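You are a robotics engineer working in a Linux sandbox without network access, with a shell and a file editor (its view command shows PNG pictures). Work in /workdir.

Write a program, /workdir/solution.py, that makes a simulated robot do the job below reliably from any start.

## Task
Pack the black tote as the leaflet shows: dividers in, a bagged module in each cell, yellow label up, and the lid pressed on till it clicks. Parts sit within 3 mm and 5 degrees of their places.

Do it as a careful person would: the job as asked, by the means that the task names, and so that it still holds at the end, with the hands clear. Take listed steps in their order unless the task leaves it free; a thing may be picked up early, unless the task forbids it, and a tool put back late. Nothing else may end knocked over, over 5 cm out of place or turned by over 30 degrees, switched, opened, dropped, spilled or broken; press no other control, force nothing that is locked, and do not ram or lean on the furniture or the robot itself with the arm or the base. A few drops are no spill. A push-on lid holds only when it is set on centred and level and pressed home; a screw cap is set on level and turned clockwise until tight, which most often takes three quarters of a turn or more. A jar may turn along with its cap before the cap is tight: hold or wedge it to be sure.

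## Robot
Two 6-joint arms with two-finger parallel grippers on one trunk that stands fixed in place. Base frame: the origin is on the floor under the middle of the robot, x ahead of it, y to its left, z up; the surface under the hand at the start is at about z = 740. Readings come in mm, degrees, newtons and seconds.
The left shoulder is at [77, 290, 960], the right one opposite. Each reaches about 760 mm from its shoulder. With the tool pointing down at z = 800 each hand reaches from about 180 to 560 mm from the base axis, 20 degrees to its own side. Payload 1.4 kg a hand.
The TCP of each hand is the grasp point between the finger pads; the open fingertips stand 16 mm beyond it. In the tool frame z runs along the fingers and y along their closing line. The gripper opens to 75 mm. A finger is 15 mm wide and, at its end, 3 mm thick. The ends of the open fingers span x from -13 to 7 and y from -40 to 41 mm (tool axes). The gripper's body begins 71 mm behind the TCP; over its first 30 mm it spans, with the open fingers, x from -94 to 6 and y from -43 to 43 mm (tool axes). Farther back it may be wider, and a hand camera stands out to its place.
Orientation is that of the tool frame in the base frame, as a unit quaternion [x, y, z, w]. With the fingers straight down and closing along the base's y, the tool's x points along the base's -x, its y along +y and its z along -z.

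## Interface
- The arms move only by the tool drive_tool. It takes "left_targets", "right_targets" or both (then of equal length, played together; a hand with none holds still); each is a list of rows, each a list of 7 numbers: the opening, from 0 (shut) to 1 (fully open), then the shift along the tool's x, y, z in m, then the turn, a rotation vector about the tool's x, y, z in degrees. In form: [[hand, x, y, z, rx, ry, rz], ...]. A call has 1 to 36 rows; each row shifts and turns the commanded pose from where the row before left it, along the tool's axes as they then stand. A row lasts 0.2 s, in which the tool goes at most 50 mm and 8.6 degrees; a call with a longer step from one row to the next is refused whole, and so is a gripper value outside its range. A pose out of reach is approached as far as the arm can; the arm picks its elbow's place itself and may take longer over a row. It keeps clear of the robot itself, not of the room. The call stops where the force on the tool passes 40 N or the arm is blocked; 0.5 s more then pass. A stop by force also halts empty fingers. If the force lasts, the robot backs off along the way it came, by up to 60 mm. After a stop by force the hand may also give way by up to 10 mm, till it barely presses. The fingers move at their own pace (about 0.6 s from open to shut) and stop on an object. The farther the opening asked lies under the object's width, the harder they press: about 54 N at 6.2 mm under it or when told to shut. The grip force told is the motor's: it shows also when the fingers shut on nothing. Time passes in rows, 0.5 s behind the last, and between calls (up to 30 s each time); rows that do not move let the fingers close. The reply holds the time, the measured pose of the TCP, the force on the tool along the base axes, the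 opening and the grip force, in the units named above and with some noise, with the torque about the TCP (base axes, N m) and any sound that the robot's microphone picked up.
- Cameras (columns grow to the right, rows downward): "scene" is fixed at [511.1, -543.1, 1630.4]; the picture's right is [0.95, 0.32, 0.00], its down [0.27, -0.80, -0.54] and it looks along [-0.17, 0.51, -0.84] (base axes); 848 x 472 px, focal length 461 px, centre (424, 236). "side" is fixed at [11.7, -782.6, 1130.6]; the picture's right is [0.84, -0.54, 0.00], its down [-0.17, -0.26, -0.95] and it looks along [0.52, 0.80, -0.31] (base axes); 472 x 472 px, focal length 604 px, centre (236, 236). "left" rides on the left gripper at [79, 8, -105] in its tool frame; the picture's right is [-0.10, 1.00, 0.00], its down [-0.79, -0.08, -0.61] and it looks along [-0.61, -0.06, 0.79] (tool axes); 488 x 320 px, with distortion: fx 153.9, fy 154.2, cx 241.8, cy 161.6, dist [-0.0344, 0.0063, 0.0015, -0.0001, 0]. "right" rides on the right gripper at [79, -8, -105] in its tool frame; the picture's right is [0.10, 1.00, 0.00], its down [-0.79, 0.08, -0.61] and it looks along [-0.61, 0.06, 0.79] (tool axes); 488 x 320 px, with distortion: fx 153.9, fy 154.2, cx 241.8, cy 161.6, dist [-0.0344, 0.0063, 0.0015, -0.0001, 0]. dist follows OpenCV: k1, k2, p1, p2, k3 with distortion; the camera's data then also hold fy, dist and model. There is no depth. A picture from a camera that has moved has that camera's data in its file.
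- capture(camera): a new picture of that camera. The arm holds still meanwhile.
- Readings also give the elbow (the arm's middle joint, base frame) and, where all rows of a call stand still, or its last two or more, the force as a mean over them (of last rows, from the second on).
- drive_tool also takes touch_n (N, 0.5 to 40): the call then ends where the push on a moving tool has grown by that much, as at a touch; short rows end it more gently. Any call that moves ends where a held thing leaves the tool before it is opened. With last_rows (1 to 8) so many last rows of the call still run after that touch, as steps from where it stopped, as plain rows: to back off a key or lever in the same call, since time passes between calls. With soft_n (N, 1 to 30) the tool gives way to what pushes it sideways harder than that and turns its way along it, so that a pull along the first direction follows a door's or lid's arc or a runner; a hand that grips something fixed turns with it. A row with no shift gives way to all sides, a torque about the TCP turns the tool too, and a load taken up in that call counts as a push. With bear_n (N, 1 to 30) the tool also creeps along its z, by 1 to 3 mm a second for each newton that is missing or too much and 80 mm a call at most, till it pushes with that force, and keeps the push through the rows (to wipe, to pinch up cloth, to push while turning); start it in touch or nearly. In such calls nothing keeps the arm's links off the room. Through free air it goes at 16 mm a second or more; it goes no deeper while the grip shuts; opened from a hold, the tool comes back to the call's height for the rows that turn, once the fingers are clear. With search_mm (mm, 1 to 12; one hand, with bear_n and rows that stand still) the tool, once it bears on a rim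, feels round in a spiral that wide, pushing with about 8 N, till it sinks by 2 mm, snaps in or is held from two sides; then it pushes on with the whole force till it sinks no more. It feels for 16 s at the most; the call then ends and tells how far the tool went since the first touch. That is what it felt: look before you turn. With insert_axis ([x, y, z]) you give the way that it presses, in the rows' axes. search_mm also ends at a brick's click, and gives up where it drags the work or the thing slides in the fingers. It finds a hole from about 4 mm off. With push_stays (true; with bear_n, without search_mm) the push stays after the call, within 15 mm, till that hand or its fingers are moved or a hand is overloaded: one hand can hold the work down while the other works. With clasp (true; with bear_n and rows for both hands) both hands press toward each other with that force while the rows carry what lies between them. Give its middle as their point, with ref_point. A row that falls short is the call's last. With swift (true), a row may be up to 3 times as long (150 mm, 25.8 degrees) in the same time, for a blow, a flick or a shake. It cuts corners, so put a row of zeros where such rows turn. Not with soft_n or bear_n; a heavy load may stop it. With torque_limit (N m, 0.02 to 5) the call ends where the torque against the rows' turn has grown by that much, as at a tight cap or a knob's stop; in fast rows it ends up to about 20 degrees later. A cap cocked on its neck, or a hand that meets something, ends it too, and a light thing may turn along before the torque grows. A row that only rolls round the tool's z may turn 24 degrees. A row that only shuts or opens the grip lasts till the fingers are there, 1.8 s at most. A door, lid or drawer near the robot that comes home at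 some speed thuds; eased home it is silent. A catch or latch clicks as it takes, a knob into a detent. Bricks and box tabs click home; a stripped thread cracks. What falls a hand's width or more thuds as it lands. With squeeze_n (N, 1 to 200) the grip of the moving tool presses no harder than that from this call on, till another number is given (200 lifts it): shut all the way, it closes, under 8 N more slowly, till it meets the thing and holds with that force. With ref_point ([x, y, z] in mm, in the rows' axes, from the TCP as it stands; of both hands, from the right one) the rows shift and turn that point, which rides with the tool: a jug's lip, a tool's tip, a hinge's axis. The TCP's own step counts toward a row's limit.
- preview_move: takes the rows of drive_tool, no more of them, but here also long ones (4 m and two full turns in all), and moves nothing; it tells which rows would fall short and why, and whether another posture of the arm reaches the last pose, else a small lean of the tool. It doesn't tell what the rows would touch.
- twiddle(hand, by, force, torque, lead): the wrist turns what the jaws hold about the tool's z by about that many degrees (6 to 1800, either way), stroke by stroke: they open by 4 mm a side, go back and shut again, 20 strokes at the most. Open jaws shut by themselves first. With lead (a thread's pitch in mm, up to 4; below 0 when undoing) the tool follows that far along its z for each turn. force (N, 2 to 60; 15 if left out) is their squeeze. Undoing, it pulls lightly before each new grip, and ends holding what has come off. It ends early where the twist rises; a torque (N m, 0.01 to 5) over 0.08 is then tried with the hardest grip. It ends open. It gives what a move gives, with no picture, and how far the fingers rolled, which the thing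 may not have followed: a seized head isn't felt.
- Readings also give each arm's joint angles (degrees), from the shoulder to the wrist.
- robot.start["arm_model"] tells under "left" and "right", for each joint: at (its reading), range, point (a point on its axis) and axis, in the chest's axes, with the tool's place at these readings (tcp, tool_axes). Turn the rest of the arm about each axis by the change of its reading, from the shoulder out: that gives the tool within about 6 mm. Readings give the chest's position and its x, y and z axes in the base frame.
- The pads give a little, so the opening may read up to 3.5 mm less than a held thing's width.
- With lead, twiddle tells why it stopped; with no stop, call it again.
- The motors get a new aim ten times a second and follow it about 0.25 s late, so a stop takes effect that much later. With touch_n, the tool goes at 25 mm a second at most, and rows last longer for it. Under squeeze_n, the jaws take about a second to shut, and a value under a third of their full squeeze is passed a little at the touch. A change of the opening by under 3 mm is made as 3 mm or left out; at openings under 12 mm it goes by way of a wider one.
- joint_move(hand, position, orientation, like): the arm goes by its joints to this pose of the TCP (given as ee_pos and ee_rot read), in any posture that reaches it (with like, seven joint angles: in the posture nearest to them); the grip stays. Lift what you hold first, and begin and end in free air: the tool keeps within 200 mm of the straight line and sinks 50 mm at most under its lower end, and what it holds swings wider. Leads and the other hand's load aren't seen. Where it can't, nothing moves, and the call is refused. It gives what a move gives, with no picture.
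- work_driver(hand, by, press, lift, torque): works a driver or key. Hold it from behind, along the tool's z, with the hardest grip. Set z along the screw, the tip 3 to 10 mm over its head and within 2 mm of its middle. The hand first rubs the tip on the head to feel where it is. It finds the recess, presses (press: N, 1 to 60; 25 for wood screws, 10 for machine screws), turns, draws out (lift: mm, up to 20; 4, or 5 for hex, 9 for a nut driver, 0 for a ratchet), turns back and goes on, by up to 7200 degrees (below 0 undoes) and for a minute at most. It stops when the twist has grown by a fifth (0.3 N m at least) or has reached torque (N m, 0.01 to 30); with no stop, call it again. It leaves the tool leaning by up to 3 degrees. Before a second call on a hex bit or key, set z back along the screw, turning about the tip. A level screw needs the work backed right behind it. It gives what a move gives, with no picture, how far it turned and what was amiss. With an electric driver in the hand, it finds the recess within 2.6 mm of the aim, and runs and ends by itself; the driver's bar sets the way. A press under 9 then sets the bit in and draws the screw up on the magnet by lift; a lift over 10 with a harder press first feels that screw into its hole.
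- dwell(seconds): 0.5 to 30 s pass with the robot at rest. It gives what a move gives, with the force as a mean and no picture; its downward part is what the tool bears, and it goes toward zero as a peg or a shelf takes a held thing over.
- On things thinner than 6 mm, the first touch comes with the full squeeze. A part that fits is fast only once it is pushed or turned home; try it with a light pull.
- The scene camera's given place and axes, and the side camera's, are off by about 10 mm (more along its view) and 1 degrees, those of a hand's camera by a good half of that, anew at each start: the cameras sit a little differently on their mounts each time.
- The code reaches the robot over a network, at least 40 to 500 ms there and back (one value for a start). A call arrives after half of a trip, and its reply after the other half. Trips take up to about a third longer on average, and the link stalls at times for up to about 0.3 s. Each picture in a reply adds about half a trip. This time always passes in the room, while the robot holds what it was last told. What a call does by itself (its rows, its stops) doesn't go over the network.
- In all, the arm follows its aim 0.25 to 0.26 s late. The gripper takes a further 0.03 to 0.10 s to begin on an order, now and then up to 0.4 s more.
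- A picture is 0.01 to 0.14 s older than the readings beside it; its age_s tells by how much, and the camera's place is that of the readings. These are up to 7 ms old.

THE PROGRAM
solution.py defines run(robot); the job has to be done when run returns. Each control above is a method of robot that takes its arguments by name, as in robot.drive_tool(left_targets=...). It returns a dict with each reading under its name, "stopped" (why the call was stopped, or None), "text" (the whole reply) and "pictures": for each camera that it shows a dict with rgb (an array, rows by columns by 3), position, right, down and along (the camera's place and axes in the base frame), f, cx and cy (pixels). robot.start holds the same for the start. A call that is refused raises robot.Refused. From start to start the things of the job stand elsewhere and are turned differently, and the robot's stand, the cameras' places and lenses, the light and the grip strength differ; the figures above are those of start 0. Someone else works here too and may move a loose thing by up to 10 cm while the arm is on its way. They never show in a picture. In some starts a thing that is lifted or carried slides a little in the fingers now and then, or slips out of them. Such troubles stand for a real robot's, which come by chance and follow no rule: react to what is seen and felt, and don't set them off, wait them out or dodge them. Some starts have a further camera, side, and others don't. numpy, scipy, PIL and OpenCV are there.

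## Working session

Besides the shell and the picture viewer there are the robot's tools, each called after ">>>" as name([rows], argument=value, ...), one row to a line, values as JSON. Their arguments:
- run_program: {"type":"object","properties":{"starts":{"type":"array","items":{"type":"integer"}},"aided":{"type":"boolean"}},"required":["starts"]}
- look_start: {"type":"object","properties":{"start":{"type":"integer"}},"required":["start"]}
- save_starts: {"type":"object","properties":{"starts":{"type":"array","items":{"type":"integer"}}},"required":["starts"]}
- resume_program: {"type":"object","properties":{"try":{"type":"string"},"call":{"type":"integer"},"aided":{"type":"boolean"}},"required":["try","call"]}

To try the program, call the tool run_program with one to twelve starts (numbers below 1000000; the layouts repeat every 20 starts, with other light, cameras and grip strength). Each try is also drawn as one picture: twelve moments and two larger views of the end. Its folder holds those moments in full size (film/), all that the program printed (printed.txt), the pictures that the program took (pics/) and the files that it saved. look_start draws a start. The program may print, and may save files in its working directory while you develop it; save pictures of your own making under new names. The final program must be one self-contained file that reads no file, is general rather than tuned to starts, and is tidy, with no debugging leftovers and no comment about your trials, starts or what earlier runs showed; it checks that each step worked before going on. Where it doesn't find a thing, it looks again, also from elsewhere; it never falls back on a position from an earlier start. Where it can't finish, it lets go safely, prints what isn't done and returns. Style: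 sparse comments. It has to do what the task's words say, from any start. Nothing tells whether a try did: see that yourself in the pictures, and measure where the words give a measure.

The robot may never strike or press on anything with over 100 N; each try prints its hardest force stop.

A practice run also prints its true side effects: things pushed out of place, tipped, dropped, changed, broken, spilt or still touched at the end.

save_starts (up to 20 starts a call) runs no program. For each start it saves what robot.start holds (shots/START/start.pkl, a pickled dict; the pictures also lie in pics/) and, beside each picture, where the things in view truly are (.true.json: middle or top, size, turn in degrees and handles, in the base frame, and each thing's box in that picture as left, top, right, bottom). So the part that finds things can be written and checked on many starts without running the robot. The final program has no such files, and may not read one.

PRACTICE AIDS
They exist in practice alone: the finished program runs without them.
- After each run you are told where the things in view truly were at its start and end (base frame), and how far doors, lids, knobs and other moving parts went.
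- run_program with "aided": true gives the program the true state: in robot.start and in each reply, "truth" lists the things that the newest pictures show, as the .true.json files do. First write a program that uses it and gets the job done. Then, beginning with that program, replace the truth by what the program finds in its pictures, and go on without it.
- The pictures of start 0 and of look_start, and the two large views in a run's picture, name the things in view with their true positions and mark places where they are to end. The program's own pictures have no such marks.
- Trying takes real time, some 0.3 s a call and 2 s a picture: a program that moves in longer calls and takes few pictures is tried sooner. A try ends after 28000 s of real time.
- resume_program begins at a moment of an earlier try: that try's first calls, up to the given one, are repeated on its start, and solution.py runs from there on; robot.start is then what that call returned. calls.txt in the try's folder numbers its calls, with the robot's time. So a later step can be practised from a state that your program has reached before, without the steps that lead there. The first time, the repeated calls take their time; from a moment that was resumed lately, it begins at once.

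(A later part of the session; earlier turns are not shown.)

>>> run_program(starts=[809,817,600,602,604,606,608,610,612,614,616,618], aided=false)

```text
start 809: the program ran to its end; ended at 1223 s after 755 calls; force stops 0; side effects: none; picture: runs/065_start809/film.png
truly, at the start (base frame, mm): short divider middle [357.0, 298.0, 772.0], turned -109.0 degrees; long divider middle [394.0, 285.0, 772.0], turned -109.0 degrees; long divider middle [428.0, 273.0, 772.0], turned -109.0 degrees; long divider middle [462.0, 262.0, 772.0], turned -109.0 degrees; bagged module middle [444.0, -199.0, 774.0], turned -119.0 degrees; bagged module middle [491.0, -226.0, 774.0], turned -119.0 degrees; bagged module middle [538.0, -252.0, 774.0], turned -119.0 degrees; bagged module middle [586.0, -278.0, 774.0], turned -119.0 degrees; bagged module middle [393.0, -290.0, 774.0], turned -119.0 degrees; bagged module middle [440.0, -316.0, 774.0], turned -119.0 degrees; bagged module middle [487.0, -343.0, 774.0], turned -119.0 degrees; bagged module middle [535.0, -369.0, 774.0], turned -119.0 degrees; blue lid middle [356.0, 31.0, 758.0], turned -89.0 degrees; divider holder middle [410.0, 280.0, 751.0], turned -109.0 degrees; black tote middle [530.0, 30.0, 777.0], turned -90.0 degrees; bag holder middle [489.0, -284.0, 747.0], turned -119.0 degrees
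truly, at the end (base frame, mm): short divider middle [531.0, 30.0, 773.0], turned 180.0 degrees; long divider middle [499.0, 30.0, 773.0], turned -90.0 degrees; long divider middle [530.0, 30.0, 773.0], turned -90.0 degrees; long divider middle [561.0, 29.0, 773.0], turned 90.0 degrees; bagged module middle [547.0, 75.0, 776.0], turned -90.0 degrees; bagged module middle [516.0, 75.0, 776.0], turned -90.0 degrees; bagged module middle [545.0, -14.0, 776.0], turned -90.0 degrees; bagged module middle [485.0, 75.0, 776.0], turned -90.0 degrees; bagged module middle [577.0, 74.0, 776.0], turned -90.0 degrees; bagged module middle [577.0, -16.0, 776.0], turned -90.0 degrees; bagged module middle [514.0, -14.0, 776.0], turned 90.0 degrees; bagged module middle [485.0, -15.0, 776.0], turned 90.0 degrees; blue lid middle [531.0, 30.0, 821.0], turned -90.0 degrees; divider holder middle [410.0, 280.0, 751.0], turned -109.0 degrees; bag holder middle [489.0, -284.0, 747.0], turned -119.0 degrees; scrap tray middle [445.0, 700.0, 754.0], turned -93.0 degrees
The tote is packed and its lid has clicked.

start 817: the program ran to its end; ended at 1510 s after 861 calls; force stops 0; side effects: none; picture: runs/065_start817/film.png
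truly, at the start (base frame, mm): short divider middle [488.0, 210.0, 772.0], turned -82.0 degrees; long divider middle [527.0, 216.0, 772.0], turned -82.0 degrees; long divider middle [562.0, 221.0, 772.0], turned -82.0 degrees; long divider middle [598.0, 227.0, 772.0], turned -82.0 degrees; bagged module middle [482.0, -366.0, 774.0], turned -79.0 degrees; bagged module middle [535.0, -356.0, 774.0], turned -79.0 degrees; bagged module middle [588.0, -346.0, 774.0], turned -79.0 degrees; bagged module middle [641.0, -336.0, 774.0], turned -79.0 degrees; bagged module middle [501.0, -468.0, 774.0], turned -79.0 degrees; bagged module middle [554.0, -458.0, 774.0], turned -79.0 degrees; bagged module middle [608.0, -448.0, 774.0], turned -79.0 degrees; bagged module middle [661.0, -438.0, 774.0], turned -79.0 degrees; blue lid middle [396.0, -69.0, 758.0], turned -83.0 degrees; scrap tray middle [495.0, 600.0, 754.0], turned -93.0 degrees; divider holder middle [543.0, 219.0, 751.0], turned -82.0 degrees; bag holder middle [571.0, -402.0, 747.0], turned -79.0 degrees
truly, at the end (base frame, mm): short divider middle [580.0, -69.0, 773.0], turned 0.0 degrees; long divider middle [581.0, -69.0, 773.0], turned -90.0 degrees; long divider middle [612.0, -70.0, 773.0], turned -90.0 degrees; long divider middle [550.0, -69.0, 773.0], turned -90.0 degrees; bagged module middle [564.0, -24.0, 776.0], turned 90.0 degrees; bagged module middle [596.0, -26.0, 776.0], turned 90.0 degrees; bagged module middle [627.0, -25.0, 776.0], turned 90.0 degrees; bagged module middle [596.0, -114.0, 776.0], turned 89.0 degrees; bagged module middle [564.0, -113.0, 776.0], turned 90.0 degrees; bagged module middle [534.0, -26.0, 776.0], turned 90.0 degrees; bagged module middle [626.0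, -115.0, 776.0], turned 89.0 degrees; bagged module middle [534.0, -115.0, 776.0], turned 90.0 degrees; blue lid middle [581.0, -70.0, 821.0], turned -90.0 degrees; scrap tray middle [495.0, 600.0, 754.0], turned -93.0 degrees; bag holder middle [571.0, -402.0, 747.0], turned -79.0 degrees; divider holder middle [543.0, 219.0, 751.0], turned -82.0 degrees
the divider holder has been moved; trying again
The tote is packed and its lid has clicked.

start 600: the program ran to its end; ended at 1144 s after 736 calls; force stops 0; side effects: none; picture: runs/065_start600/film.png
truly, at the start (base frame, mm): short divider middle [426.0, 283.0, 772.0], turned -126.0 degrees; long divider middle [458.0, 261.0, 772.0], turned -126.0 degrees; long divider middle [487.0, 240.0, 772.0], turned -126.0 degrees; long divider middle [516.0, 219.0, 772.0], turned -126.0 degrees; bagged module middle [334.0, -283.0, 774.0], turned -73.0 degrees; bagged module middle [386.0, -267.0, 774.0], turned -73.0 degrees; bagged module middle [437.0, -252.0, 774.0], turned -73.0 degrees; bagged module middle [489.0, -236.0, 774.0], turned -73.0 degrees; bagged module middle [365.0, -383.0, 774.0], turned -73.0 degrees; bagged module middle [416.0, -367.0, 774.0], turned -73.0 degrees; bagged module middle [468.0, -351.0, 774.0], turned -73.0 degrees; bagged module middle [519.0, -335.0, 774.0], turned -73.0 degrees; blue lid middle [301.0, -58.0, 758.0], turned -95.0 degrees; scrap tray middle [395.0, 650.0, 754.0], turned -93.0 degrees; bag holder middle [427.0, -309.0, 747.0], turned -73.0 degrees; divider holder middle [471.0, 251.0, 751.0], turned -126.0 degrees
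truly, at the end (base frame, mm): short divider middle [479.0, -21.0, 773.0], turned 180.0 degrees; long divider middle [449.0, -21.0, 773.0], turned 90.0 degrees; long divider middle [511.0, -21.0, 773.0], turned -90.0 degrees; long divider middle [480.0, -21.0, 773.0], turned 90.0 degrees; bagged module middle [433.0, 24.0, 776.0], turned -90.0 degrees; bagged module middle [526.0, 25.0, 776.0], turned -90.0 degrees; bagged module middle [464.0, 25.0, 776.0], turned -90.0 degrees; bagged module middle [495.0, 24.0, 776.0], turned -90.0 degrees; bagged module middle [432.0, -66.0, 776.0], turned -90.0 degrees; bagged module middle [464.0, -66.0, 776.0], turned -90.0 degrees; bagged module middle [494.0, -65.0, 776.0], turned -90.0 degrees; bagged module middle [526.0, -65.0, 776.0], turned -90.0 degrees; blue lid middle [479.0, -21.0, 821.0], turned -90.0 degrees; bag holder middle [427.0, -309.0, 747.0], turned -73.0 degrees; divider holder middle [471.0, 251.0, 751.0], turned -126.0 degrees; scrap tray middle [395.0, 650.0, 754.0], turned -93.0 degrees
The tote is packed and its lid has clicked.

start 602: the program ran to its end; ended at 1063 s after 705 calls; force stops 0; side effects: none; picture: runs/065_start602/film.png
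truly, at the start (base frame, mm): short divider middle [327.0, 318.0, 772.0], turned -82.0 degrees; long divider middle [366.0, 323.0, 772.0], turned -82.0 degrees; long divider middle [401.0, 328.0, 772.0], turned -82.0 degrees; long divider middle [437.0, 333.0, 772.0], turned -82.0 degrees; bagged module middle [305.0, -207.0, 774.0], turned -94.0 degrees; bagged module middle [358.0, -211.0, 774.0], turned -94.0 degrees; bagged module middle [412.0, -215.0, 774.0], turned -94.0 degrees; bagged module middle [466.0, -219.0, 774.0], turned -94.0 degrees; bagged module middle [297.0, -311.0, 774.0], turned -94.0 degrees; bagged module middle [351.0, -315.0, 774.0], turned -94.0 degrees; bagged module middle [405.0, -319.0, 774.0], turned -94.0 degrees; bagged module middle [459.0, -323.0, 774.0], turned -94.0 degrees; blue lid middle [319.0, 90.0, 758.0], turned 89.0 degrees; black tote middle [480.0, 30.0, 777.0], turned -90.0 degrees; divider holder middle [382.0, 326.0, 751.0], turned -82.0 degrees; bag holder middle [382.0, -265.0, 747.0], turned -94.0 degrees
truly, at the end (base frame, mm): short divider middle [480.0, 30.0, 773.0], turned -1.0 degrees; long divider middle [449.0, 30.0, 773.0], turned -90.0 degrees; long divider middle [480.0, 31.0, 773.0], turned -91.0 degrees; long divider middle [510.0, 29.0, 773.0], turned -90.0 degrees; bagged module middle [495.0, 74.0, 776.0], turned -90.0 degrees; bagged module middle [526.0, 75.0, 776.0], turned -90.0 degrees; bagged module middle [433.0, 77.0, 776.0], turned -90.0 degrees; bagged module middle [465.0, 75.0, 776.0], turned -91.0 degrees; bagged module middle [525.0, -14.0, 776.0], turned -90.0 degrees; bagged module middle [434.0, -14.0, 776.0], turned -90.0 degrees; bagged module middle [495.0, -14.0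, 776.0], turned -90.0 degrees; bagged module middle [464.0, -14.0, 776.0], turned -90.0 degrees; blue lid middle [480.0, 30.0, 821.0], turned 90.0 degrees; divider holder middle [382.0, 326.0, 751.0], turned -82.0 degrees; bag holder middle [382.0, -265.0, 747.0], turned -94.0 degrees
The tote is packed and its lid has clicked.

start 604: the program ran to its end; ended at 1253 s after 785 calls; force stops 0; side effects: none; picture: runs/065_start604/film.png
truly, at the start (base frame, mm): short divider middle [243.0, 187.0, 772.0], turned -82.0 degrees; long divider middle [282.0, 192.0, 772.0], turned -82.0 degrees; long divider middle [318.0, 197.0, 772.0], turned -82.0 degrees; long divider middle [353.0, 202.0, 772.0], turned -82.0 degrees; bagged module middle [337.0, -261.0, 774.0], turned -85.0 degrees; bagged module middle [391.0, -257.0, 774.0], turned -85.0 degrees; bagged module middle [445.0, -252.0, 774.0], turned -85.0 degrees; bagged module middle [499.0, -248.0, 774.0], turned -85.0 degrees; bagged module middle [345.0, -365.0, 774.0], turned -85.0 degrees; bagged module middle [399.0, -360.0, 774.0], turned -85.0 degrees; bagged module middle [453.0, -356.0, 774.0], turned -85.0 degrees; bagged module middle [507.0, -352.0, 774.0], turned -85.0 degrees; blue lid middle [306.0, -68.0, 758.0], turned -91.0 degrees; divider holder middle [299.0, 195.0, 751.0], turned -82.0 degrees; black tote middle [480.0, -20.0, 777.0], turned -90.0 degrees; bag holder middle [422.0, -306.0, 747.0], turned -85.0 degrees
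truly, at the end (base frame, mm): short divider middle [480.0, -20.0, 773.0], turned 0.0 degrees; long divider middle [449.0, -20.0, 773.0], turned -90.0 degrees; long divider middle [480.0, -20.0, 773.0], turned -90.0 degrees; long divider middle [512.0, -20.0, 773.0], turned -90.0 degrees; bagged module middle [526.0, 24.0, 776.0], turned -90.0 degrees; bagged module middle [435.0, 25.0, 776.0], turned -91.0 degrees; bagged module middle [465.0, 25.0, 776.0], turned -90.0 degrees; bagged module middle [496.0, 25.0, 776.0], turned -90.0 degrees; bagged module middle [432.0, -65.0, 776.0], turned -90.0 degrees; bagged module middle [464.0, -65.0, 776.0], turned -90.0 degrees; bagged module middle [494.0, -66.0, 776.0], turned -92.0 degrees; bagged module middle [529.0, -65.0, 776.0], turned -90.0 degrees; blue lid middle [480.0, -20.0, 821.0], turned -91.0 degrees; divider holder middle [299.0, 195.0, 751.0], turned -82.0 degrees; bag holder middle [422.0, -306.0, 747.0], turned -85.0 degrees; scrap tray middle [395.0, 650.0, 754.0], turned -93.0 degrees
The tote is packed and its lid has clicked.

start 606: the program ran to its end; ended at 1667 s after 854 calls; force stops 0; side effects: none; picture: runs/065_start606/film.png
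truly, at the start (base frame, mm): short divider middle [435.0, 367.0, 772.0], turned -100.0 degrees; long divider middle [473.0, 360.0, 772.0], turned -100.0 degrees; long divider middle [509.0, 354.0, 772.0], turned -100.0 degrees; long divider middle [544.0, 347.0, 772.0], turned -100.0 degrees; bagged module middle [461.0, -236.0, 774.0], turned -102.0 degrees; bagged module middle [514.0, -246.0, 774.0], turned -102.0 degrees; bagged module middle [567.0, -257.0, 774.0], turned -102.0 degrees; bagged module middle [620.0, -268.0, 774.0], turned -102.0 degrees; bagged module middle [441.0, -338.0, 774.0], turned -102.0 degrees; bagged module middle [493.0, -348.0, 774.0], turned -102.0 degrees; bagged module middle [546.0, -359.0, 774.0], turned -102.0 degrees; bagged module middle [599.0, -370.0, 774.0], turned -102.0 degrees; blue lid middle [340.0, 30.0, 758.0], turned -88.0 degrees; black tote middle [530.0, 30.0, 777.0], turned -90.0 degrees; divider holder middle [490.0, 357.0, 751.0], turned -100.0 degrees; bag holder middle [530.0, -303.0, 747.0], turned -102.0 degrees
truly, at the end (base frame, mm): short divider middle [530.0, 30.0, 773.0], turned 0.0 degrees; long divider middle [499.0, 30.0, 773.0], turned -90.0 degrees; long divider middle [531.0, 31.0, 773.0], turned -90.0 degrees; long divider middle [562.0, 30.0, 773.0], turned 90.0 degrees; bagged module middle [577.0, 75.0, 776.0], turned -90.0 degrees; bagged module middle [546.0, 75.0, 776.0], turned -90.0 degrees; bagged module middle [514.0, 75.0, 776.0], turned -90.0 degrees; bagged module middle [514.0, -14.0, 776.0], turned -90.0 degrees; bagged module middle [484.0, 76.0, 776.0], turned 90.0 degrees; bagged module middle [577.0, -15.0, 776.0], turned 90.0 degrees; bagged module middle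 [546.0, -14.0, 776.0], turned 90.0 degrees; bagged module middle [728.0, -387.0, 750.0], turned -98.0 degrees; blue lid middle [340.0, 30.0, 758.0], turned -88.0 degrees; divider holder middle [490.0, 357.0, 751.0], turned -100.0 degrees; bag holder middle [529.0, -302.0, 747.0], turned -102.0 degrees; scrap tray middle [445.0, 700.0, 754.0], turned -93.0 degrees
truly, parts that move: bottom right spares cabinet drawer slides from 0 (shut) to 125 (open) mm: 0 at the start, 0 to 0 on the way, 0 at the end; bottom middle spares cabinet drawer slides from 0 (shut) to 125 (open) mm: 0 at the start, 0 to 0 on the way, 0 at the end
the module slipped out; trying again
the module does not go in; trying again
the module slipped out; trying again
the fingers missed the module; trying again
the fingers missed the module; trying again
the fingers missed the module; trying again
the fingers missed the module; trying again
Cannot go on: the module is out of reach
Not in place: 1 x module, 1 x lid

start 608: the program ran to its end; ended at 1304 s after 751 calls; force stops 0; side effects: none; picture: runs/065_start608/film.png
truly, at the start (base frame, mm): short divider middle [405.0, 349.0, 772.0], turned -130.0 degrees; long divider middle [435.0, 324.0, 772.0], turned -130.0 degrees; long divider middle [463.0, 301.0, 772.0], turned -130.0 degrees; long divider middle [491.0, 278.0, 772.0], turned -130.0 degrees; bagged module middle [418.0, -207.0, 774.0], turned -80.0 degrees; bagged module middle [471.0, -198.0, 774.0], turned -80.0 degrees; bagged module middle [525.0, -189.0, 774.0], turned -80.0 degrees; bagged module middle [578.0, -180.0, 774.0], turned -80.0 degrees; bagged module middle [436.0, -310.0, 774.0], turned -80.0 degrees; bagged module middle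 [489.0, -301.0, 774.0], turned -80.0 degrees; bagged module middle [542.0, -291.0, 774.0], turned -80.0 degrees; bagged module middle [596.0, -282.0, 774.0], turned -80.0 degrees; blue lid middle [344.0, 38.0, 758.0], turned -89.0 degrees; divider holder middle [448.0, 313.0, 751.0], turned -130.0 degrees; black tote middle [530.0, 30.0, 777.0], turned -90.0 degrees; bag holder middle [507.0, -245.0, 747.0], turned -80.0 degrees
truly, at the end (base frame, mm): short divider middle [530.0, 31.0, 773.0], turned 180.0 degrees; long divider middle [499.0, 30.0, 773.0], turned -90.0 degrees; long divider middle [529.0, 30.0, 773.0], turned -90.0 degrees; long divider middle [561.0, 30.0, 773.0], turned 90.0 degrees; bagged module middle [577.0, 75.0, 776.0], turned -90.0 degrees; bagged module middle [514.0, 76.0, 776.0], turned -90.0 degrees; bagged module middle [545.0, 75.0, 776.0], turned -90.0 degrees; bagged module middle [514.0, -13.0, 776.0], turned -90.0 degrees; bagged module middle [575.0, -15.0, 776.0], turned -90.0 degrees; bagged module middle [544.0, -15.0, 776.0], turned -91.0 degrees; bagged module middle [484.0, 75.0, 776.0], turned -91.0 degrees; bagged module middle [482.0, -14.0, 776.0], turned 90.0 degrees; blue lid middle [530.0, 30.0, 821.0], turned -90.0 degrees; divider holder middle [448.0, 313.0, 751.0], turned -130.0 degrees; bag holder middle [507.0, -245.0, 747.0], turned -80.0 degrees; scrap tray middle [445.0, 700.0, 754.0], turned -93.0 degrees
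the module does not go in; trying again
The tote is packed and its lid has clicked.

start 610: the program ran to its end; ended at 1223 s after 718 calls; force stops 0; side effects: none; picture: runs/065_start610/film.png
truly, at the start (base frame, mm): short divider middle [426.0, 304.0, 772.0], turned -54.0 degrees; long divider middle [458.0, 327.0, 772.0], turned -54.0 degrees; long divider middle [487.0, 348.0, 772.0], turned -54.0 degrees; long divider middle [517.0, 369.0, 772.0], turned -54.0 degrees; bagged module middle [350.0, -179.0, 774.0], turned -123.0 degrees; bagged module middle [396.0, -208.0, 774.0], turned -123.0 degrees; bagged module middle [441.0, -237.0, 774.0], turned -123.0 degrees; bagged module middle [487.0, -266.0, 774.0], turned -123.0 degrees; bagged module middle [294.0, -266.0, 774.0], turned -123.0 degrees; bagged module middle [339.0, -295.0, 774.0], turned -123.0 degrees; bagged module middle [385.0, -324.0, 774.0], turned -123.0 degrees; bagged module middle [430.0, -354.0, 774.0], turned -123.0 degrees; blue lid middle [290.0, 29.0, 758.0], turned -88.0 degrees; bag holder middle [390.0, -266.0, 747.0], turned -123.0 degrees; divider holder middle [472.0, 337.0, 751.0], turned -54.0 degrees; black tote middle [480.0, 30.0, 777.0], turned -90.0 degrees
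truly, at the end (base frame, mm): short divider middle [480.0, 31.0, 773.0], turned 0.0 degrees; long divider middle [510.0, 31.0, 773.0], turned -90.0 degrees; long divider middle [480.0, 31.0, 773.0], turned -90.0 degrees; long divider middle [449.0, 31.0, 773.0], turned -90.0 degrees; bagged module middle [527.0, 76.0, 776.0], turned -90.0 degrees; bagged module middle [495.0, 75.0, 776.0], turned -90.0 degrees; bagged module middle [464.0, 75.0, 776.0], turned -90.0 degrees; bagged module middle [434.0, 76.0, 776.0], turned -90.0 degrees; bagged module middle [495.0, -14.0, 776.0], turned -90.0 degrees; bagged module middle [526.0, -15.0, 776.0], turned -90.0 degrees; bagged module middle [464.0, -13.0, 776.0], turned -90.0 degrees; bagged module middle [433.0, -13.0, 776.0], turned -90.0 degrees; blue lid middle [480.0, 31.0, 821.0], turned -90.0 degrees; bag holder middle [390.0, -266.0, 747.0], turned -123.0 degrees; divider holder middle [472.0, 337.0, 751.0], turned -54.0 degrees; scrap tray middle [395.0, 700.0, 754.0], turned -93.0 degrees
the lid is not where it was; trying again
The tote is packed and its lid has clicked.

start 612: the program ran to its end; ended at 1166 s after 720 calls; force stops 0; side effects: none; picture: runs/065_start612/film.png
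truly, at the start (base frame, mm): short divider middle [374.0, 405.0, 772.0], turned -128.0 degrees; long divider middle [405.0, 381.0, 772.0], turned -128.0 degrees; long divider middle [434.0, 359.0, 772.0], turned -128.0 degrees; long divider middle [463.0, 337.0, 772.0], turned -128.0 degrees; bagged module middle [314.0, -217.0, 774.0], turned -71.0 degrees; bagged module middle [366.0, -200.0, 774.0], turned -71.0 degrees; bagged module middle [417.0, -183.0, 774.0], turned -71.0 degrees; bagged module middle [468.0, -165.0, 774.0], turned -71.0 degrees; bagged module middle [348.0, -316.0, 774.0], turned -71.0 degrees; bagged module middle [399.0, -299.0, 774.0], turned -71.0 degrees; bagged module middle [450.0, -281.0, 774.0], turned -71.0 degrees; bagged module middle [501.0, -264.0, 774.0], turned -71.0 degrees; blue lid middle [246.0, 144.0, 758.0], turned -82.0 degrees; black tote middle [430.0, 80.0, 777.0], turned -90.0 degrees; divider holder middle [419.0, 371.0, 751.0], turned -128.0 degrees; bag holder middle [408.0, -241.0, 747.0], turned -71.0 degrees
truly, at the end (base frame, mm): short divider middle [429.0, 81.0, 773.0], turned 180.0 degrees; long divider middle [398.0, 81.0, 773.0], turned -90.0 degrees; long divider middle [429.0, 82.0, 773.0], turned -90.0 degrees; long divider middle [460.0, 82.0, 773.0], turned -90.0 degrees; bagged module middle [383.0, 126.0, 776.0], turned -90.0 degrees; bagged module middle [445.0, 124.0, 776.0], turned -90.0 degrees; bagged module middle [414.0, 126.0, 776.0], turned -90.0 degrees; bagged module middle [475.0, 125.0, 776.0], turned -90.0 degrees; bagged module middle [383.0, 35.0, 776.0], turned -90.0 degrees; bagged module middle [414.0, 37.0, 776.0], turned -90.0 degrees; bagged module middle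 [444.0, 36.0, 776.0], turned -90.0 degrees; bagged module middle [477.0, 36.0, 776.0], turned -90.0 degrees; blue lid middle [429.0, 81.0, 821.0], turned -90.0 degrees; divider holder middle [419.0, 371.0, 751.0], turned -128.0 degrees; bag holder middle [408.0, -241.0, 747.0], turned -71.0 degrees; black tote middle [429.0, 81.0, 777.0], turned -90.0 degrees
truly, parts that move: bottom middle spares cabinet drawer slides from 0 (shut) to 125 (open) mm: 0 at the start, 0 to 0 on the way, 0 at the end
the bag holder has been moved; trying again
The tote is packed and its lid has clicked.

start 614: the program ran to its end; ended at 1398 s after 741 calls; force stops 0; side effects: none; picture: runs/065_start614/film.png
truly, at the start (base frame, mm): short divider middle [432.0, 97.0, 772.0], turned -80.0 degrees; long divider middle [470.0, 104.0, 772.0], turned -80.0 degrees; long divider middle [506.0, 110.0, 772.0], turned -80.0 degrees; long divider middle [541.0, 116.0, 772.0], turned -80.0 degrees; bagged module middle [332.0, -310.0, 774.0], turned -88.0 degrees; bagged module middle [386.0, -308.0, 774.0], turned -88.0 degrees; bagged module middle [440.0, -306.0, 774.0], turned -88.0 degrees; bagged module middle [494.0, -303.0, 774.0], turned -88.0 degrees; bagged module middle [336.0, -414.0, 774.0], turned -88.0 degrees; bagged module middle [390.0, -412.0, 774.0], turned -88.0 degrees; bagged module middle [444.0, -409.0, 774.0], turned -88.0 degrees; bagged module middle [498.0, -407.0, 774.0], turned -88.0 degrees; blue lid middle [357.0, -89.0, 758.0], turned -90.0 degrees; bag holder middle [415.0, -359.0, 747.0], turned -88.0 degrees; scrap tray middle [445.0, 550.0, 754.0], turned -93.0 degrees; black tote middle [530.0, -120.0, 777.0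], turned -90.0 degrees
truly, at the end (base frame, mm): short divider middle [530.0, -119.0, 773.0], turned -180.0 degrees; long divider middle [560.0, -119.0, 773.0], turned -90.0 degrees; long divider middle [530.0, -119.0, 773.0], turned -90.0 degrees; long divider middle [499.0, -119.0, 773.0], turned -90.0 degrees; bagged module middle [576.0, -75.0, 776.0], turned -89.0 degrees; bagged module middle [484.0, -75.0, 776.0], turned -90.0 degrees; bagged module middle [514.0, -75.0, 776.0], turned -89.0 degrees; bagged module middle [544.0, -75.0, 776.0], turned -90.0 degrees; bagged module middle [483.0, -164.0, 776.0], turned -90.0 degrees; bagged module middle [515.0, -164.0, 776.0], turned -90.0 degrees; bagged module middle [545.0, -165.0, 776.0], turned -90.0 degrees; bagged module middle [576.0, -165.0, 776.0], turned 91.0 degrees; blue lid middle [530.0, -120.0, 821.0], turned -90.0 degrees; bag holder middle [415.0, -359.0, 747.0], turned -88.0 degrees; scrap tray middle [445.0, 550.0, 754.0], turned -93.0 degrees
The tote is packed and its lid has clicked.

start 616: the program ran to its end; ended at 1440 s after 688 calls; force stops 0; side effects: none; picture: runs/065_start616/film.png
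truly, at the start (base frame, mm): short divider middle [328.0, 347.0, 772.0], turned -68.0 degrees; long divider middle [364.0, 362.0, 772.0], turned -68.0 degrees; long divider middle [397.0, 376.0, 772.0], turned -68.0 degrees; long divider middle [431.0, 389.0, 772.0], turned -68.0 degrees; bagged module middle [235.0, -211.0, 774.0], turned -66.0 degrees; bagged module middle [284.0, -189.0, 774.0], turned -66.0 degrees; bagged module middle [334.0, -167.0, 774.0], turned -66.0 degrees; bagged module middle [383.0, -145.0, 774.0], turned -66.0 degrees; bagged module middle [278.0, -306.0, 774.0], turned -66.0 degrees; bagged module middle [327.0, -284.0, 774.0], turned -66.0 degrees; bagged module middle [376.0, -262.0, 774.0], turned -66.0 degrees; bagged module middle [425.0, -239.0, 774.0], turned -66.0 degrees; blue lid middle [248.0, 72.0, 758.0], turned -85.0 degrees; divider holder middle [379.0, 368.0, 751.0], turned -68.0 degrees; black tote middle [430.0, 80.0, 777.0], turned -90.0 degrees; bag holder middle [330.0, -225.0, 747.0], turned -66.0 degrees
truly, at the end (base frame, mm): short divider middle [430.0, 80.0, 773.0], turned 0.0 degrees; long divider middle [461.0, 81.0, 773.0], turned -90.0 degrees; long divider middle [430.0, 80.0, 773.0], turned -90.0 degrees; long divider middle [398.0, 80.0, 773.0], turned -90.0 degrees; bagged module middle [383.0, 126.0, 776.0], turned -90.0 degrees; bagged module middle [477.0, 124.0, 776.0], turned -90.0 degrees; bagged module middle [414.0, 125.0, 776.0], turned -90.0 degrees; bagged module middle [446.0, 124.0, 776.0], turned -90.0 degrees; bagged module middle [383.0, 35.0, 776.0], turned -90.0 degrees; bagged module middle [414.0, 35.0, 776.0], turned -90.0 degrees; bagged module middle [445.0,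 37.0, 776.0], turned -89.0 degrees; bagged module middle [477.0, 36.0, 776.0], turned -90.0 degrees; blue lid middle [430.0, 80.0, 821.0], turned -90.0 degrees; divider holder middle [379.0, 368.0, 751.0], turned -68.0 degrees; bag holder middle [330.0, -225.0, 747.0], turned -66.0 degrees; black tote middle [430.0, 80.0, 777.0], turned -90.0 degrees
the bag holder has been moved; trying again
The tote is packed and its lid has clicked.

start 618: the program ran to its end; ended at 1235 s after 710 calls; force stops 0; side effects: none; picture: runs/065_start618/film.png
truly, at the start (base frame, mm): short divider middle [406.0, 212.0, 772.0], turned -100.0 degrees; long divider middle [445.0, 206.0, 772.0], turned -100.0 degrees; long divider middle [480.0, 200.0, 772.0], turned -100.0 degrees; long divider middle [516.0, 194.0, 772.0], turned -100.0 degrees; bagged module middle [354.0, -198.0, 774.0], turned -113.0 degrees; bagged module middle [404.0, -219.0, 774.0], turned -113.0 degrees; bagged module middle [454.0, -240.0, 774.0], turned -113.0 degrees; bagged module middle [503.0, -261.0, 774.0], turned -113.0 degrees; bagged module middle [314.0, -294.0, 774.0], turned -113.0 degrees; bagged module middle [364.0, -315.0, 774.0], turned -113.0 degrees; bagged module middle [413.0, -336.0, 774.0], turned -113.0 degrees; bagged module middle [463.0, -357.0, 774.0], turned -113.0 degrees; blue lid middle [287.0, -17.0, 758.0], turned -86.0 degrees; bag holder middle [409.0, -278.0, 747.0], turned -113.0 degrees; black tote middle [480.0, -20.0, 777.0], turned -90.0 degrees; scrap tray middle [395.0, 650.0, 754.0], turned -93.0 degrees
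truly, at the end (base frame, mm): short divider middle [481.0, -21.0, 773.0], turned 0.0 degrees; long divider middle [450.0, -21.0, 773.0], turned -90.0 degrees; long divider middle [481.0, -20.0, 773.0], turned -90.0 degrees; long divider middle [511.0, -21.0, 773.0], turned -90.0 degrees; bagged module middle [527.0, 23.0, 776.0], turned -90.0 degrees; bagged module middle [495.0, 23.0, 776.0], turned -90.0 degrees; bagged module middle [464.0, 24.0, 776.0], turned -90.0 degrees; bagged module middle [431.0, 24.0, 776.0], turned -90.0 degrees; bagged module middle [466.0, -66.0, 776.0], turned -90.0 degrees; bagged module middle [496.0, -64.0, 776.0], turned -90.0 degrees; bagged module middle [527.0, -65.0, 776.0], turned -90.0 degrees; bagged module middle [434.0, -66.0, 776.0], turned -90.0 degrees; blue lid middle [480.0, -21.0, 821.0], turned -90.0 degrees; bag holder middle [408.0, -277.0, 747.0], turned -113.0 degrees; scrap tray middle [395.0, 650.0, 754.0], turned -93.0 degrees; divider holder middle [461.0, 203.0, 751.0], turned -100.0 degrees
The tote is packed and its lid has clicked.
```

```bash
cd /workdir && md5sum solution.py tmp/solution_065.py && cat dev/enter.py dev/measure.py
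```

```text
50292a19719649461576ad3e1f7a95fb  solution.py
50292a19719649461576ad3e1f7a95fb  tmp/solution_065.py
"""stdin lines 'start | short | 3 longs | 8 modules | lid', each thing 'x y z turn', separated by commas -> end list format"""
import sys
for line in sys.stdin:
    if not line.strip(): continue
    start,*groups=line.split('|'); out=[]
    for name,z,g in zip(('short divider','long divider','bagged module','blue lid'),(773,773,776,821),groups):
        for t in g.split(','):
            v=[float(a) for a in t.split()]
            if len(v)==3: v.insert(2,z)
            out.append(f'{name} middle [{v[0]}, {v[1]}, {v[2]}], turned {v[3]} degrees')
    print(start.strip(),'; '.join(out))
"""Deviation of each part from its place, from the 'truly, at the end' lists (whole mm)."""
import re, sys, numpy as np
for path in sys.argv[1:]:
    for line in open(path):
        start = line.split()[0]
        things = [(n.strip(), np.array([float(v) for v in p.split(',')]), float(a)) for n, p, a in
                  re.findall(r'([a-z ]+?) middle \[([^\]]+)\], turned (-?[\d.]+)', line)]
        lid = [p for n, p, a in things if n == 'blue lid'][0]
        short = [p for n, p, a in things if n == 'short divider'][0]
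        longs = np.mean([p for n, p, a in things if n == 'long divider'], 0)
        c = (0.5 * lid + 0.25 * short + 0.25 * longs)[:2]
        places = {'short divider': [(0, 0, 773)], 'long divider': [(x, 0, 773) for x in (-31, 0, 31)], 'blue lid': [(0, 0, 821)],
                  'bagged module': [(x, y, 776) for x in (-46.5, -15.5, 15.5, 46.5) for y in (-44.5, 44.5)]}
        rows, used = [], set()
        for n, p, a in things:
            if n in places:
                d = p - np.r_[c, 0] - np.array(places[n])
                k = np.linalg.norm(d, axis=1).argmin()
                used.add((n, k))
                yaw = abs((a - (0 if n[0] == 's' else 90) + 90) % 180 - 90)
                rows.append((np.linalg.norm(d[k]), yaw, n, d[k].round(1), places[n][k]))
        rows.sort(key=lambda r: -r[0])
        print(start, f'{len(used)}/13 places; worst {rows[0][0]:.1f} mm {rows[0][2]} {rows[0][3]} at {rows[0][4]}; next {rows[1][0]:.1f}; worst turn {max(r[1] for r in rows):.0f} deg')
```

View /workdir/runs/065_start606/film.png

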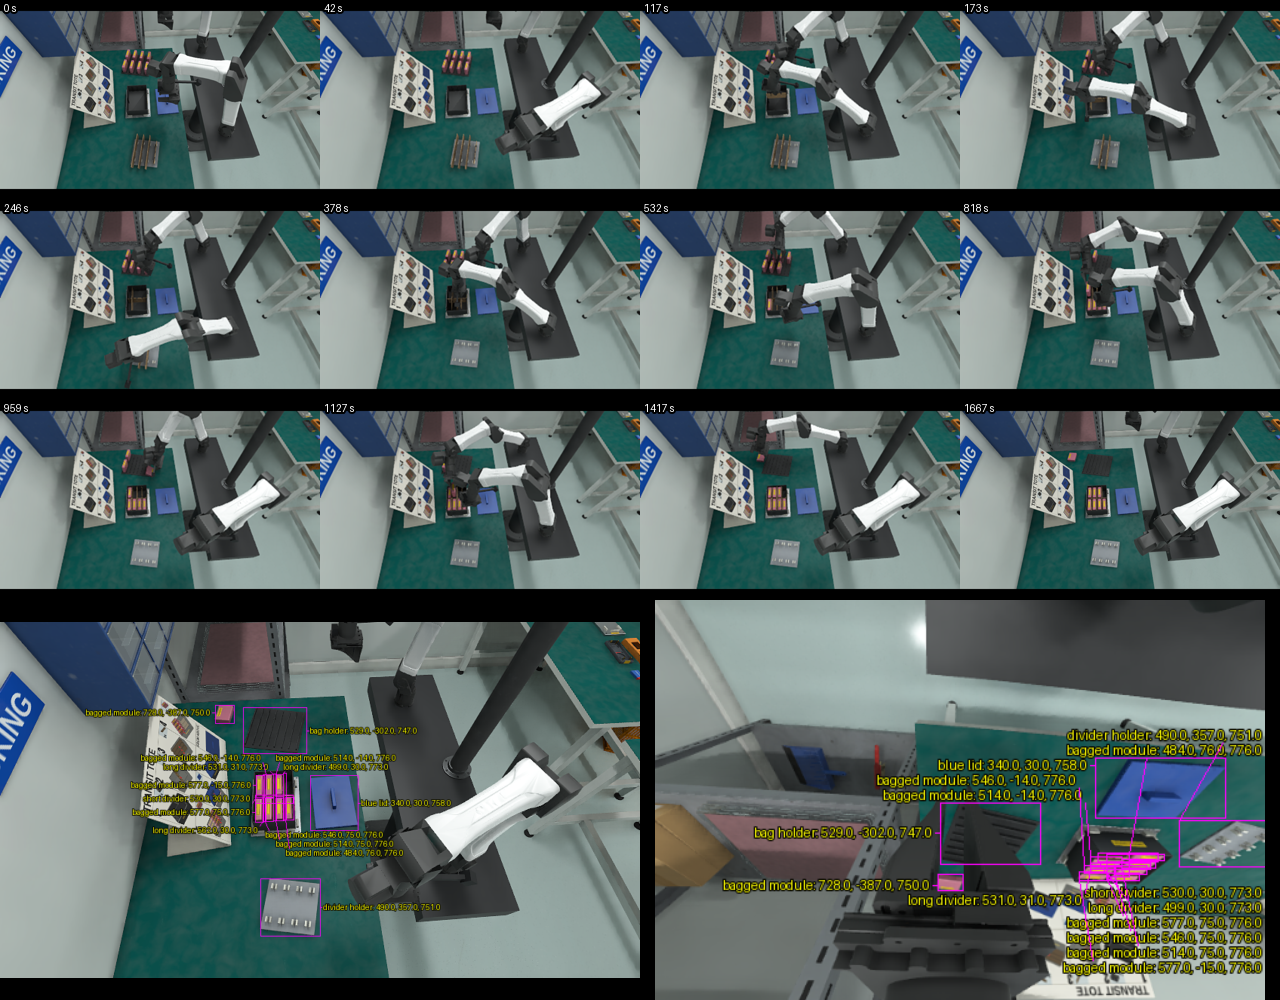

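```bash
cd /workdir && python3 dev/enter.py > ends/065.txt <<'E'
809 | 531 30 180 | 499 30 -90, 530 30 -90, 561 29 90 | 547 75 -90, 516 75 -90, 545 -14 -90, 485 75 -90, 577 74 -90, 577 -16 -90, 514 -14 90, 485 -15 90 | 531 30 -90
817 | 580 -69 0 | 581 -69 -90, 612 -70 -90, 550 -69 -90 | 564 -24 90, 596 -26 90, 627 -25 90, 596 -114 89, 564 -113 90, 534 -26 90, 626 -115 89, 534 -115 90 | 581 -70 -90
600 | 479 -21 180 | 449 -21 90, 511 -21 -90, 480 -21 90 | 433 24 -90, 526 25 -90, 464 25 -90, 495 24 -90, 432 -66 -90, 464 -66 -90, 494 -65 -90, 526 -65 -90 | 479 -21 -90
602 | 480 30 -1 | 449 30 -90, 480 31 -91, 510 29 -90 | 495 74 -90, 526 75 -90, 433 77 -90, 465 75 -91, 525 -14 -90, 434 -14 -90, 495 -14 -90, 464 -14 -90 | 480 30 90
604 | 480 -20 0 | 449 -20 -90, 480 -20 -90, 512 -20 -90 | 526 24 -90, 435 25 -91, 465 25 -90, 496 25 -90, 432 -65 -90, 464 -65 -90, 494 -66 -92, 529 -65 -90 | 480 -20 -91
608 | 530 31 180 | 499 30 -90, 529 30 -90, 561 30 90 | 577 75 -90, 514 76 -90, 545 75 -90, 514 -13 -90, 575 -15 -90, 544 -15 -91, 484 75 -91, 482 -14 90 | 530 30 -90
610 | 480 31 0 | 510 31 -90, 480 31 -90, 449 31 -90 | 527 76 -90, 495 75 -90, 464 75 -90, 434 76 -90, 495 -14 -90, 526 -15 -90, 464 -13 -90, 433 -13 -90 | 480 31 -90
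612 | 429 81 180 | 398 81 -90, 429 82 -90, 460 82 -90 | 383 126 -90, 445 124 -90, 414 126 -90, 475 125 -90, 383 35 -90, 414 37 -90, 444 36 -90, 477 36 -90 | 429 81 -90
614 | 530 -119 -180 | 560 -119 -90, 530 -119 -90, 499 -119 -90 | 576 -75 -89, 484 -75 -90, 514 -75 -89, 544 -75 -90, 483 -164 -90, 515 -164 -90, 545 -165 -90, 576 -165 91 | 530 -120 -90
616 | 430 80 0 | 461 81 -90, 430 80 -90, 398 80 -90 | 383 126 -90, 477 124 -90, 414 125 -90, 446 124 -90, 383 35 -90, 414 35 -90, 445 37 -89, 477 36 -90 | 430 80 -90
618 | 481 -21 0 | 450 -21 -90, 481 -20 -90, 511 -21 -90 | 527 23 -90, 495 23 -90, 464 24 -90, 431 24 -90, 466 -66 -90, 496 -64 -90, 527 -65 -90, 434 -66 -90 | 480 -21 -90
E
python3 dev/measure.py ends/065.txt; ls runs/065_start618 runs/065_start618/film | head -40; echo; cat runs/065_start606/printed.txt; sed -n '690,854p' runs/065_start606/calls.txt | cut -c1-150 | awk 'NR%12==0'; ls runs/065_start606/pics | tail -4
```

```text
809 13/13 places; worst 1.4 mm bagged module [-0.2 -1.4  0. ] at (46.5, -44.5, 776); next 1.4; worst turn 0 deg
817 13/13 places; worst 1.7 mm bagged module [-1.2  1.1  0. ] at (-15.5, 44.5, 776); next 1.7; worst turn 1 deg
600 13/13 places; worst 1.5 mm bagged module [0.2 1.5 0. ] at (46.5, 44.5, 776); next 1.5; worst turn 0 deg
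602 13/13 places; worst 2.5 mm bagged module [-0.4  2.5  0. ] at (-46.5, 44.5, 776); next 1.5; worst turn 1 deg
604 13/13 places; worst 2.5 mm bagged module [ 2.4 -0.5  0. ] at (46.5, -44.5, 776); next 2.2; worst turn 2 deg
608 13/13 places; worst 1.6 mm bagged module [-1.4 -0.8  0. ] at (46.5, -44.5, 776); next 1.6; worst turn 1 deg
610 13/13 places; worst 1.6 mm bagged module [-0.4 -1.5  0. ] at (46.5, -44.5, 776); next 0.9; worst turn 0 deg
612 13/13 places; worst 1.7 mm bagged module [ 0.5 -1.7  0. ] at (15.5, 44.5, 776); next 1.7; worst turn 0 deg
614 13/13 places; worst 1.4 mm bagged module [-1.4  0.   0. ] at (15.5, 44.5, 776); next 1.1; worst turn 1 deg
616 13/13 places; worst 1.5 mm bagged module [-0.4  1.4  0. ] at (-46.5, 44.5, 776); next 1.5; worst turn 1 deg
618 13/13 places; worst 2.9 mm bagged module [-2.9  0.4  0. ] at (-46.5, 44.5, 776); next 1.4; worst turn 0 deg
runs/065_start618:
calls.txt
film
film.png
pics
printed.txt
solution.py

runs/065_start618/film:
00_0s.png
01_52s.png
02_97s.png
03_152s.png
04_211s.png
05_296s.png
06_376s.png
07_527s.png
08_733s.png
09_910s.png
10_1070s.png
11_1235s.png

the module slipped out; trying again
the module does not go in; trying again
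the module slipped out; trying again
the fingers missed the module; trying again
the fingers missed the module; trying again
the fingers missed the module; trying again
the fingers missed the module; trying again
Cannot go on: the module is out of reach
Not in place: 1 x module, 1 x lid
701 1296.4 s dwell
713 1343.8 s dwell
725 1358.7 s drive_tool
737 1378.2 s dwell
749 1424.0 s capture
761 1439.4 s drive_tool
773 1458.3 s capture
785 1505.8 s capture
797 1519.9 s dwell
809 1539.3 s drive_tool
821 1586.9 s capture
833 1603.9 s dwell
845 1623.5 s drive_tool
908_right.json
908_right.png
913_right.json
913_right.png
```

View /workdir/runs/065_start618/film.png

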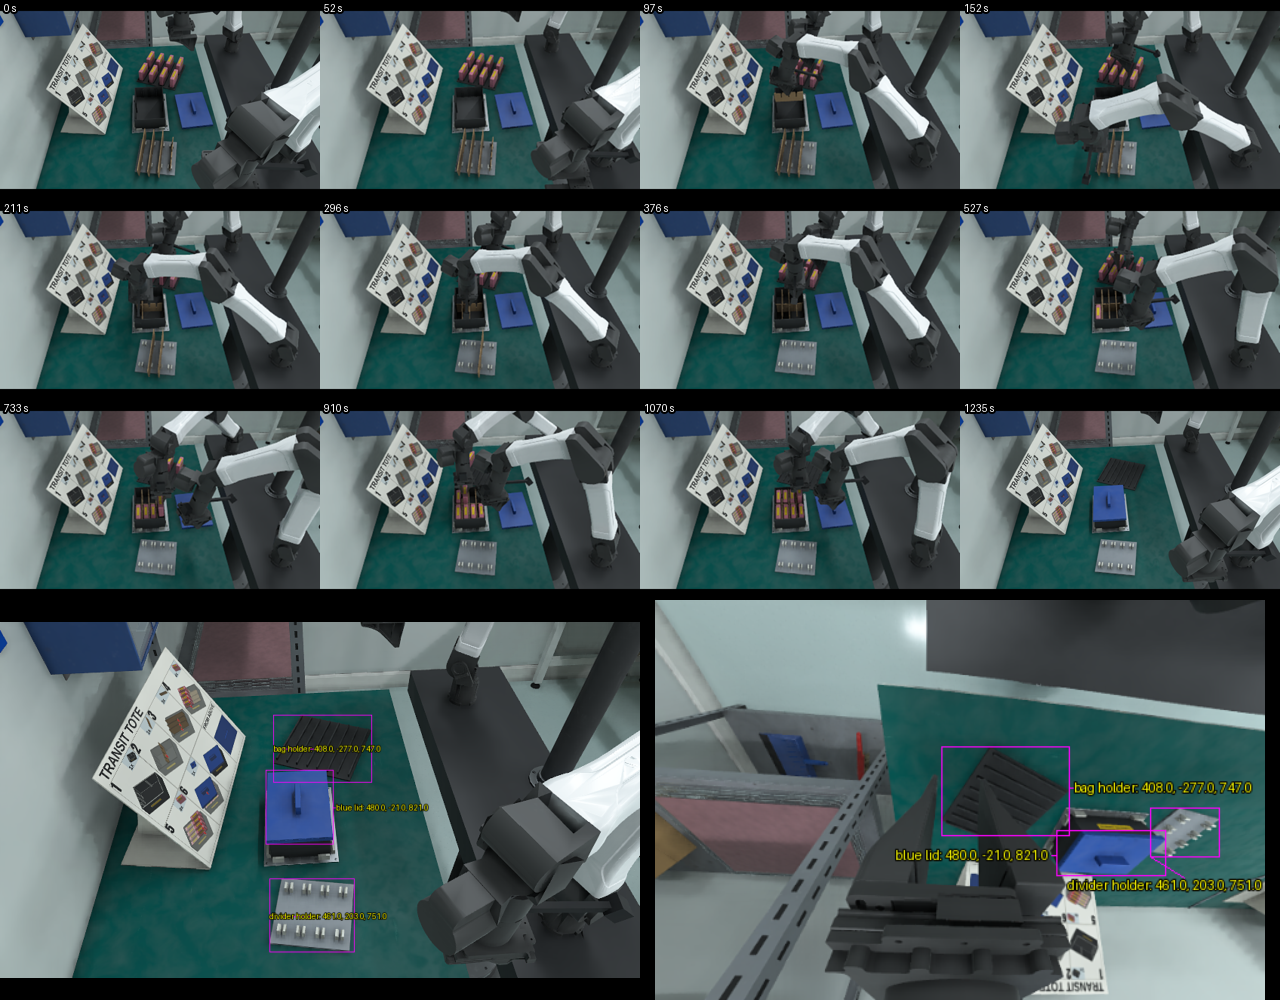

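```bash
cd /workdir && cmp solution.py runs/065_start618/solution.py && echo "same as tested"; grep -nE "^(import|from) " solution.py; grep -nE "\blog\(|trace\(|truth|open\(|pickle|imwrite|# dev" solution.py; grep -n "print(" solution.py; grep -niE "#.*(trial|layout|earlier run|start [0-9])" solution.py
```

```text
same as tested
2:import collections
3:import contextlib
4:import functools
5:import itertools
6:import re
8:import cv2
9:import numpy as np
10:from scipy.spatial import ConvexHull
11:from scipy.spatial.transform import Rotation
271:    red, blue = np.log(r / g), np.log(b / g)
286:        'card top': card * (1 - by_label) * ramp(np.log(light), -0.9, 0.5),
1711:                    print(f'{setback}; trying again')
1742:                print(f'{fault}:', ', '.join(f'{count} x {name}' for name, count in names.items()))
1744:            print('The tote is packed and its lid has clicked.')
1752:        print(f'Cannot go on: {trouble}')
532:    # where like things touch, the area covered says little, so it is given less worth in half of the trials
```

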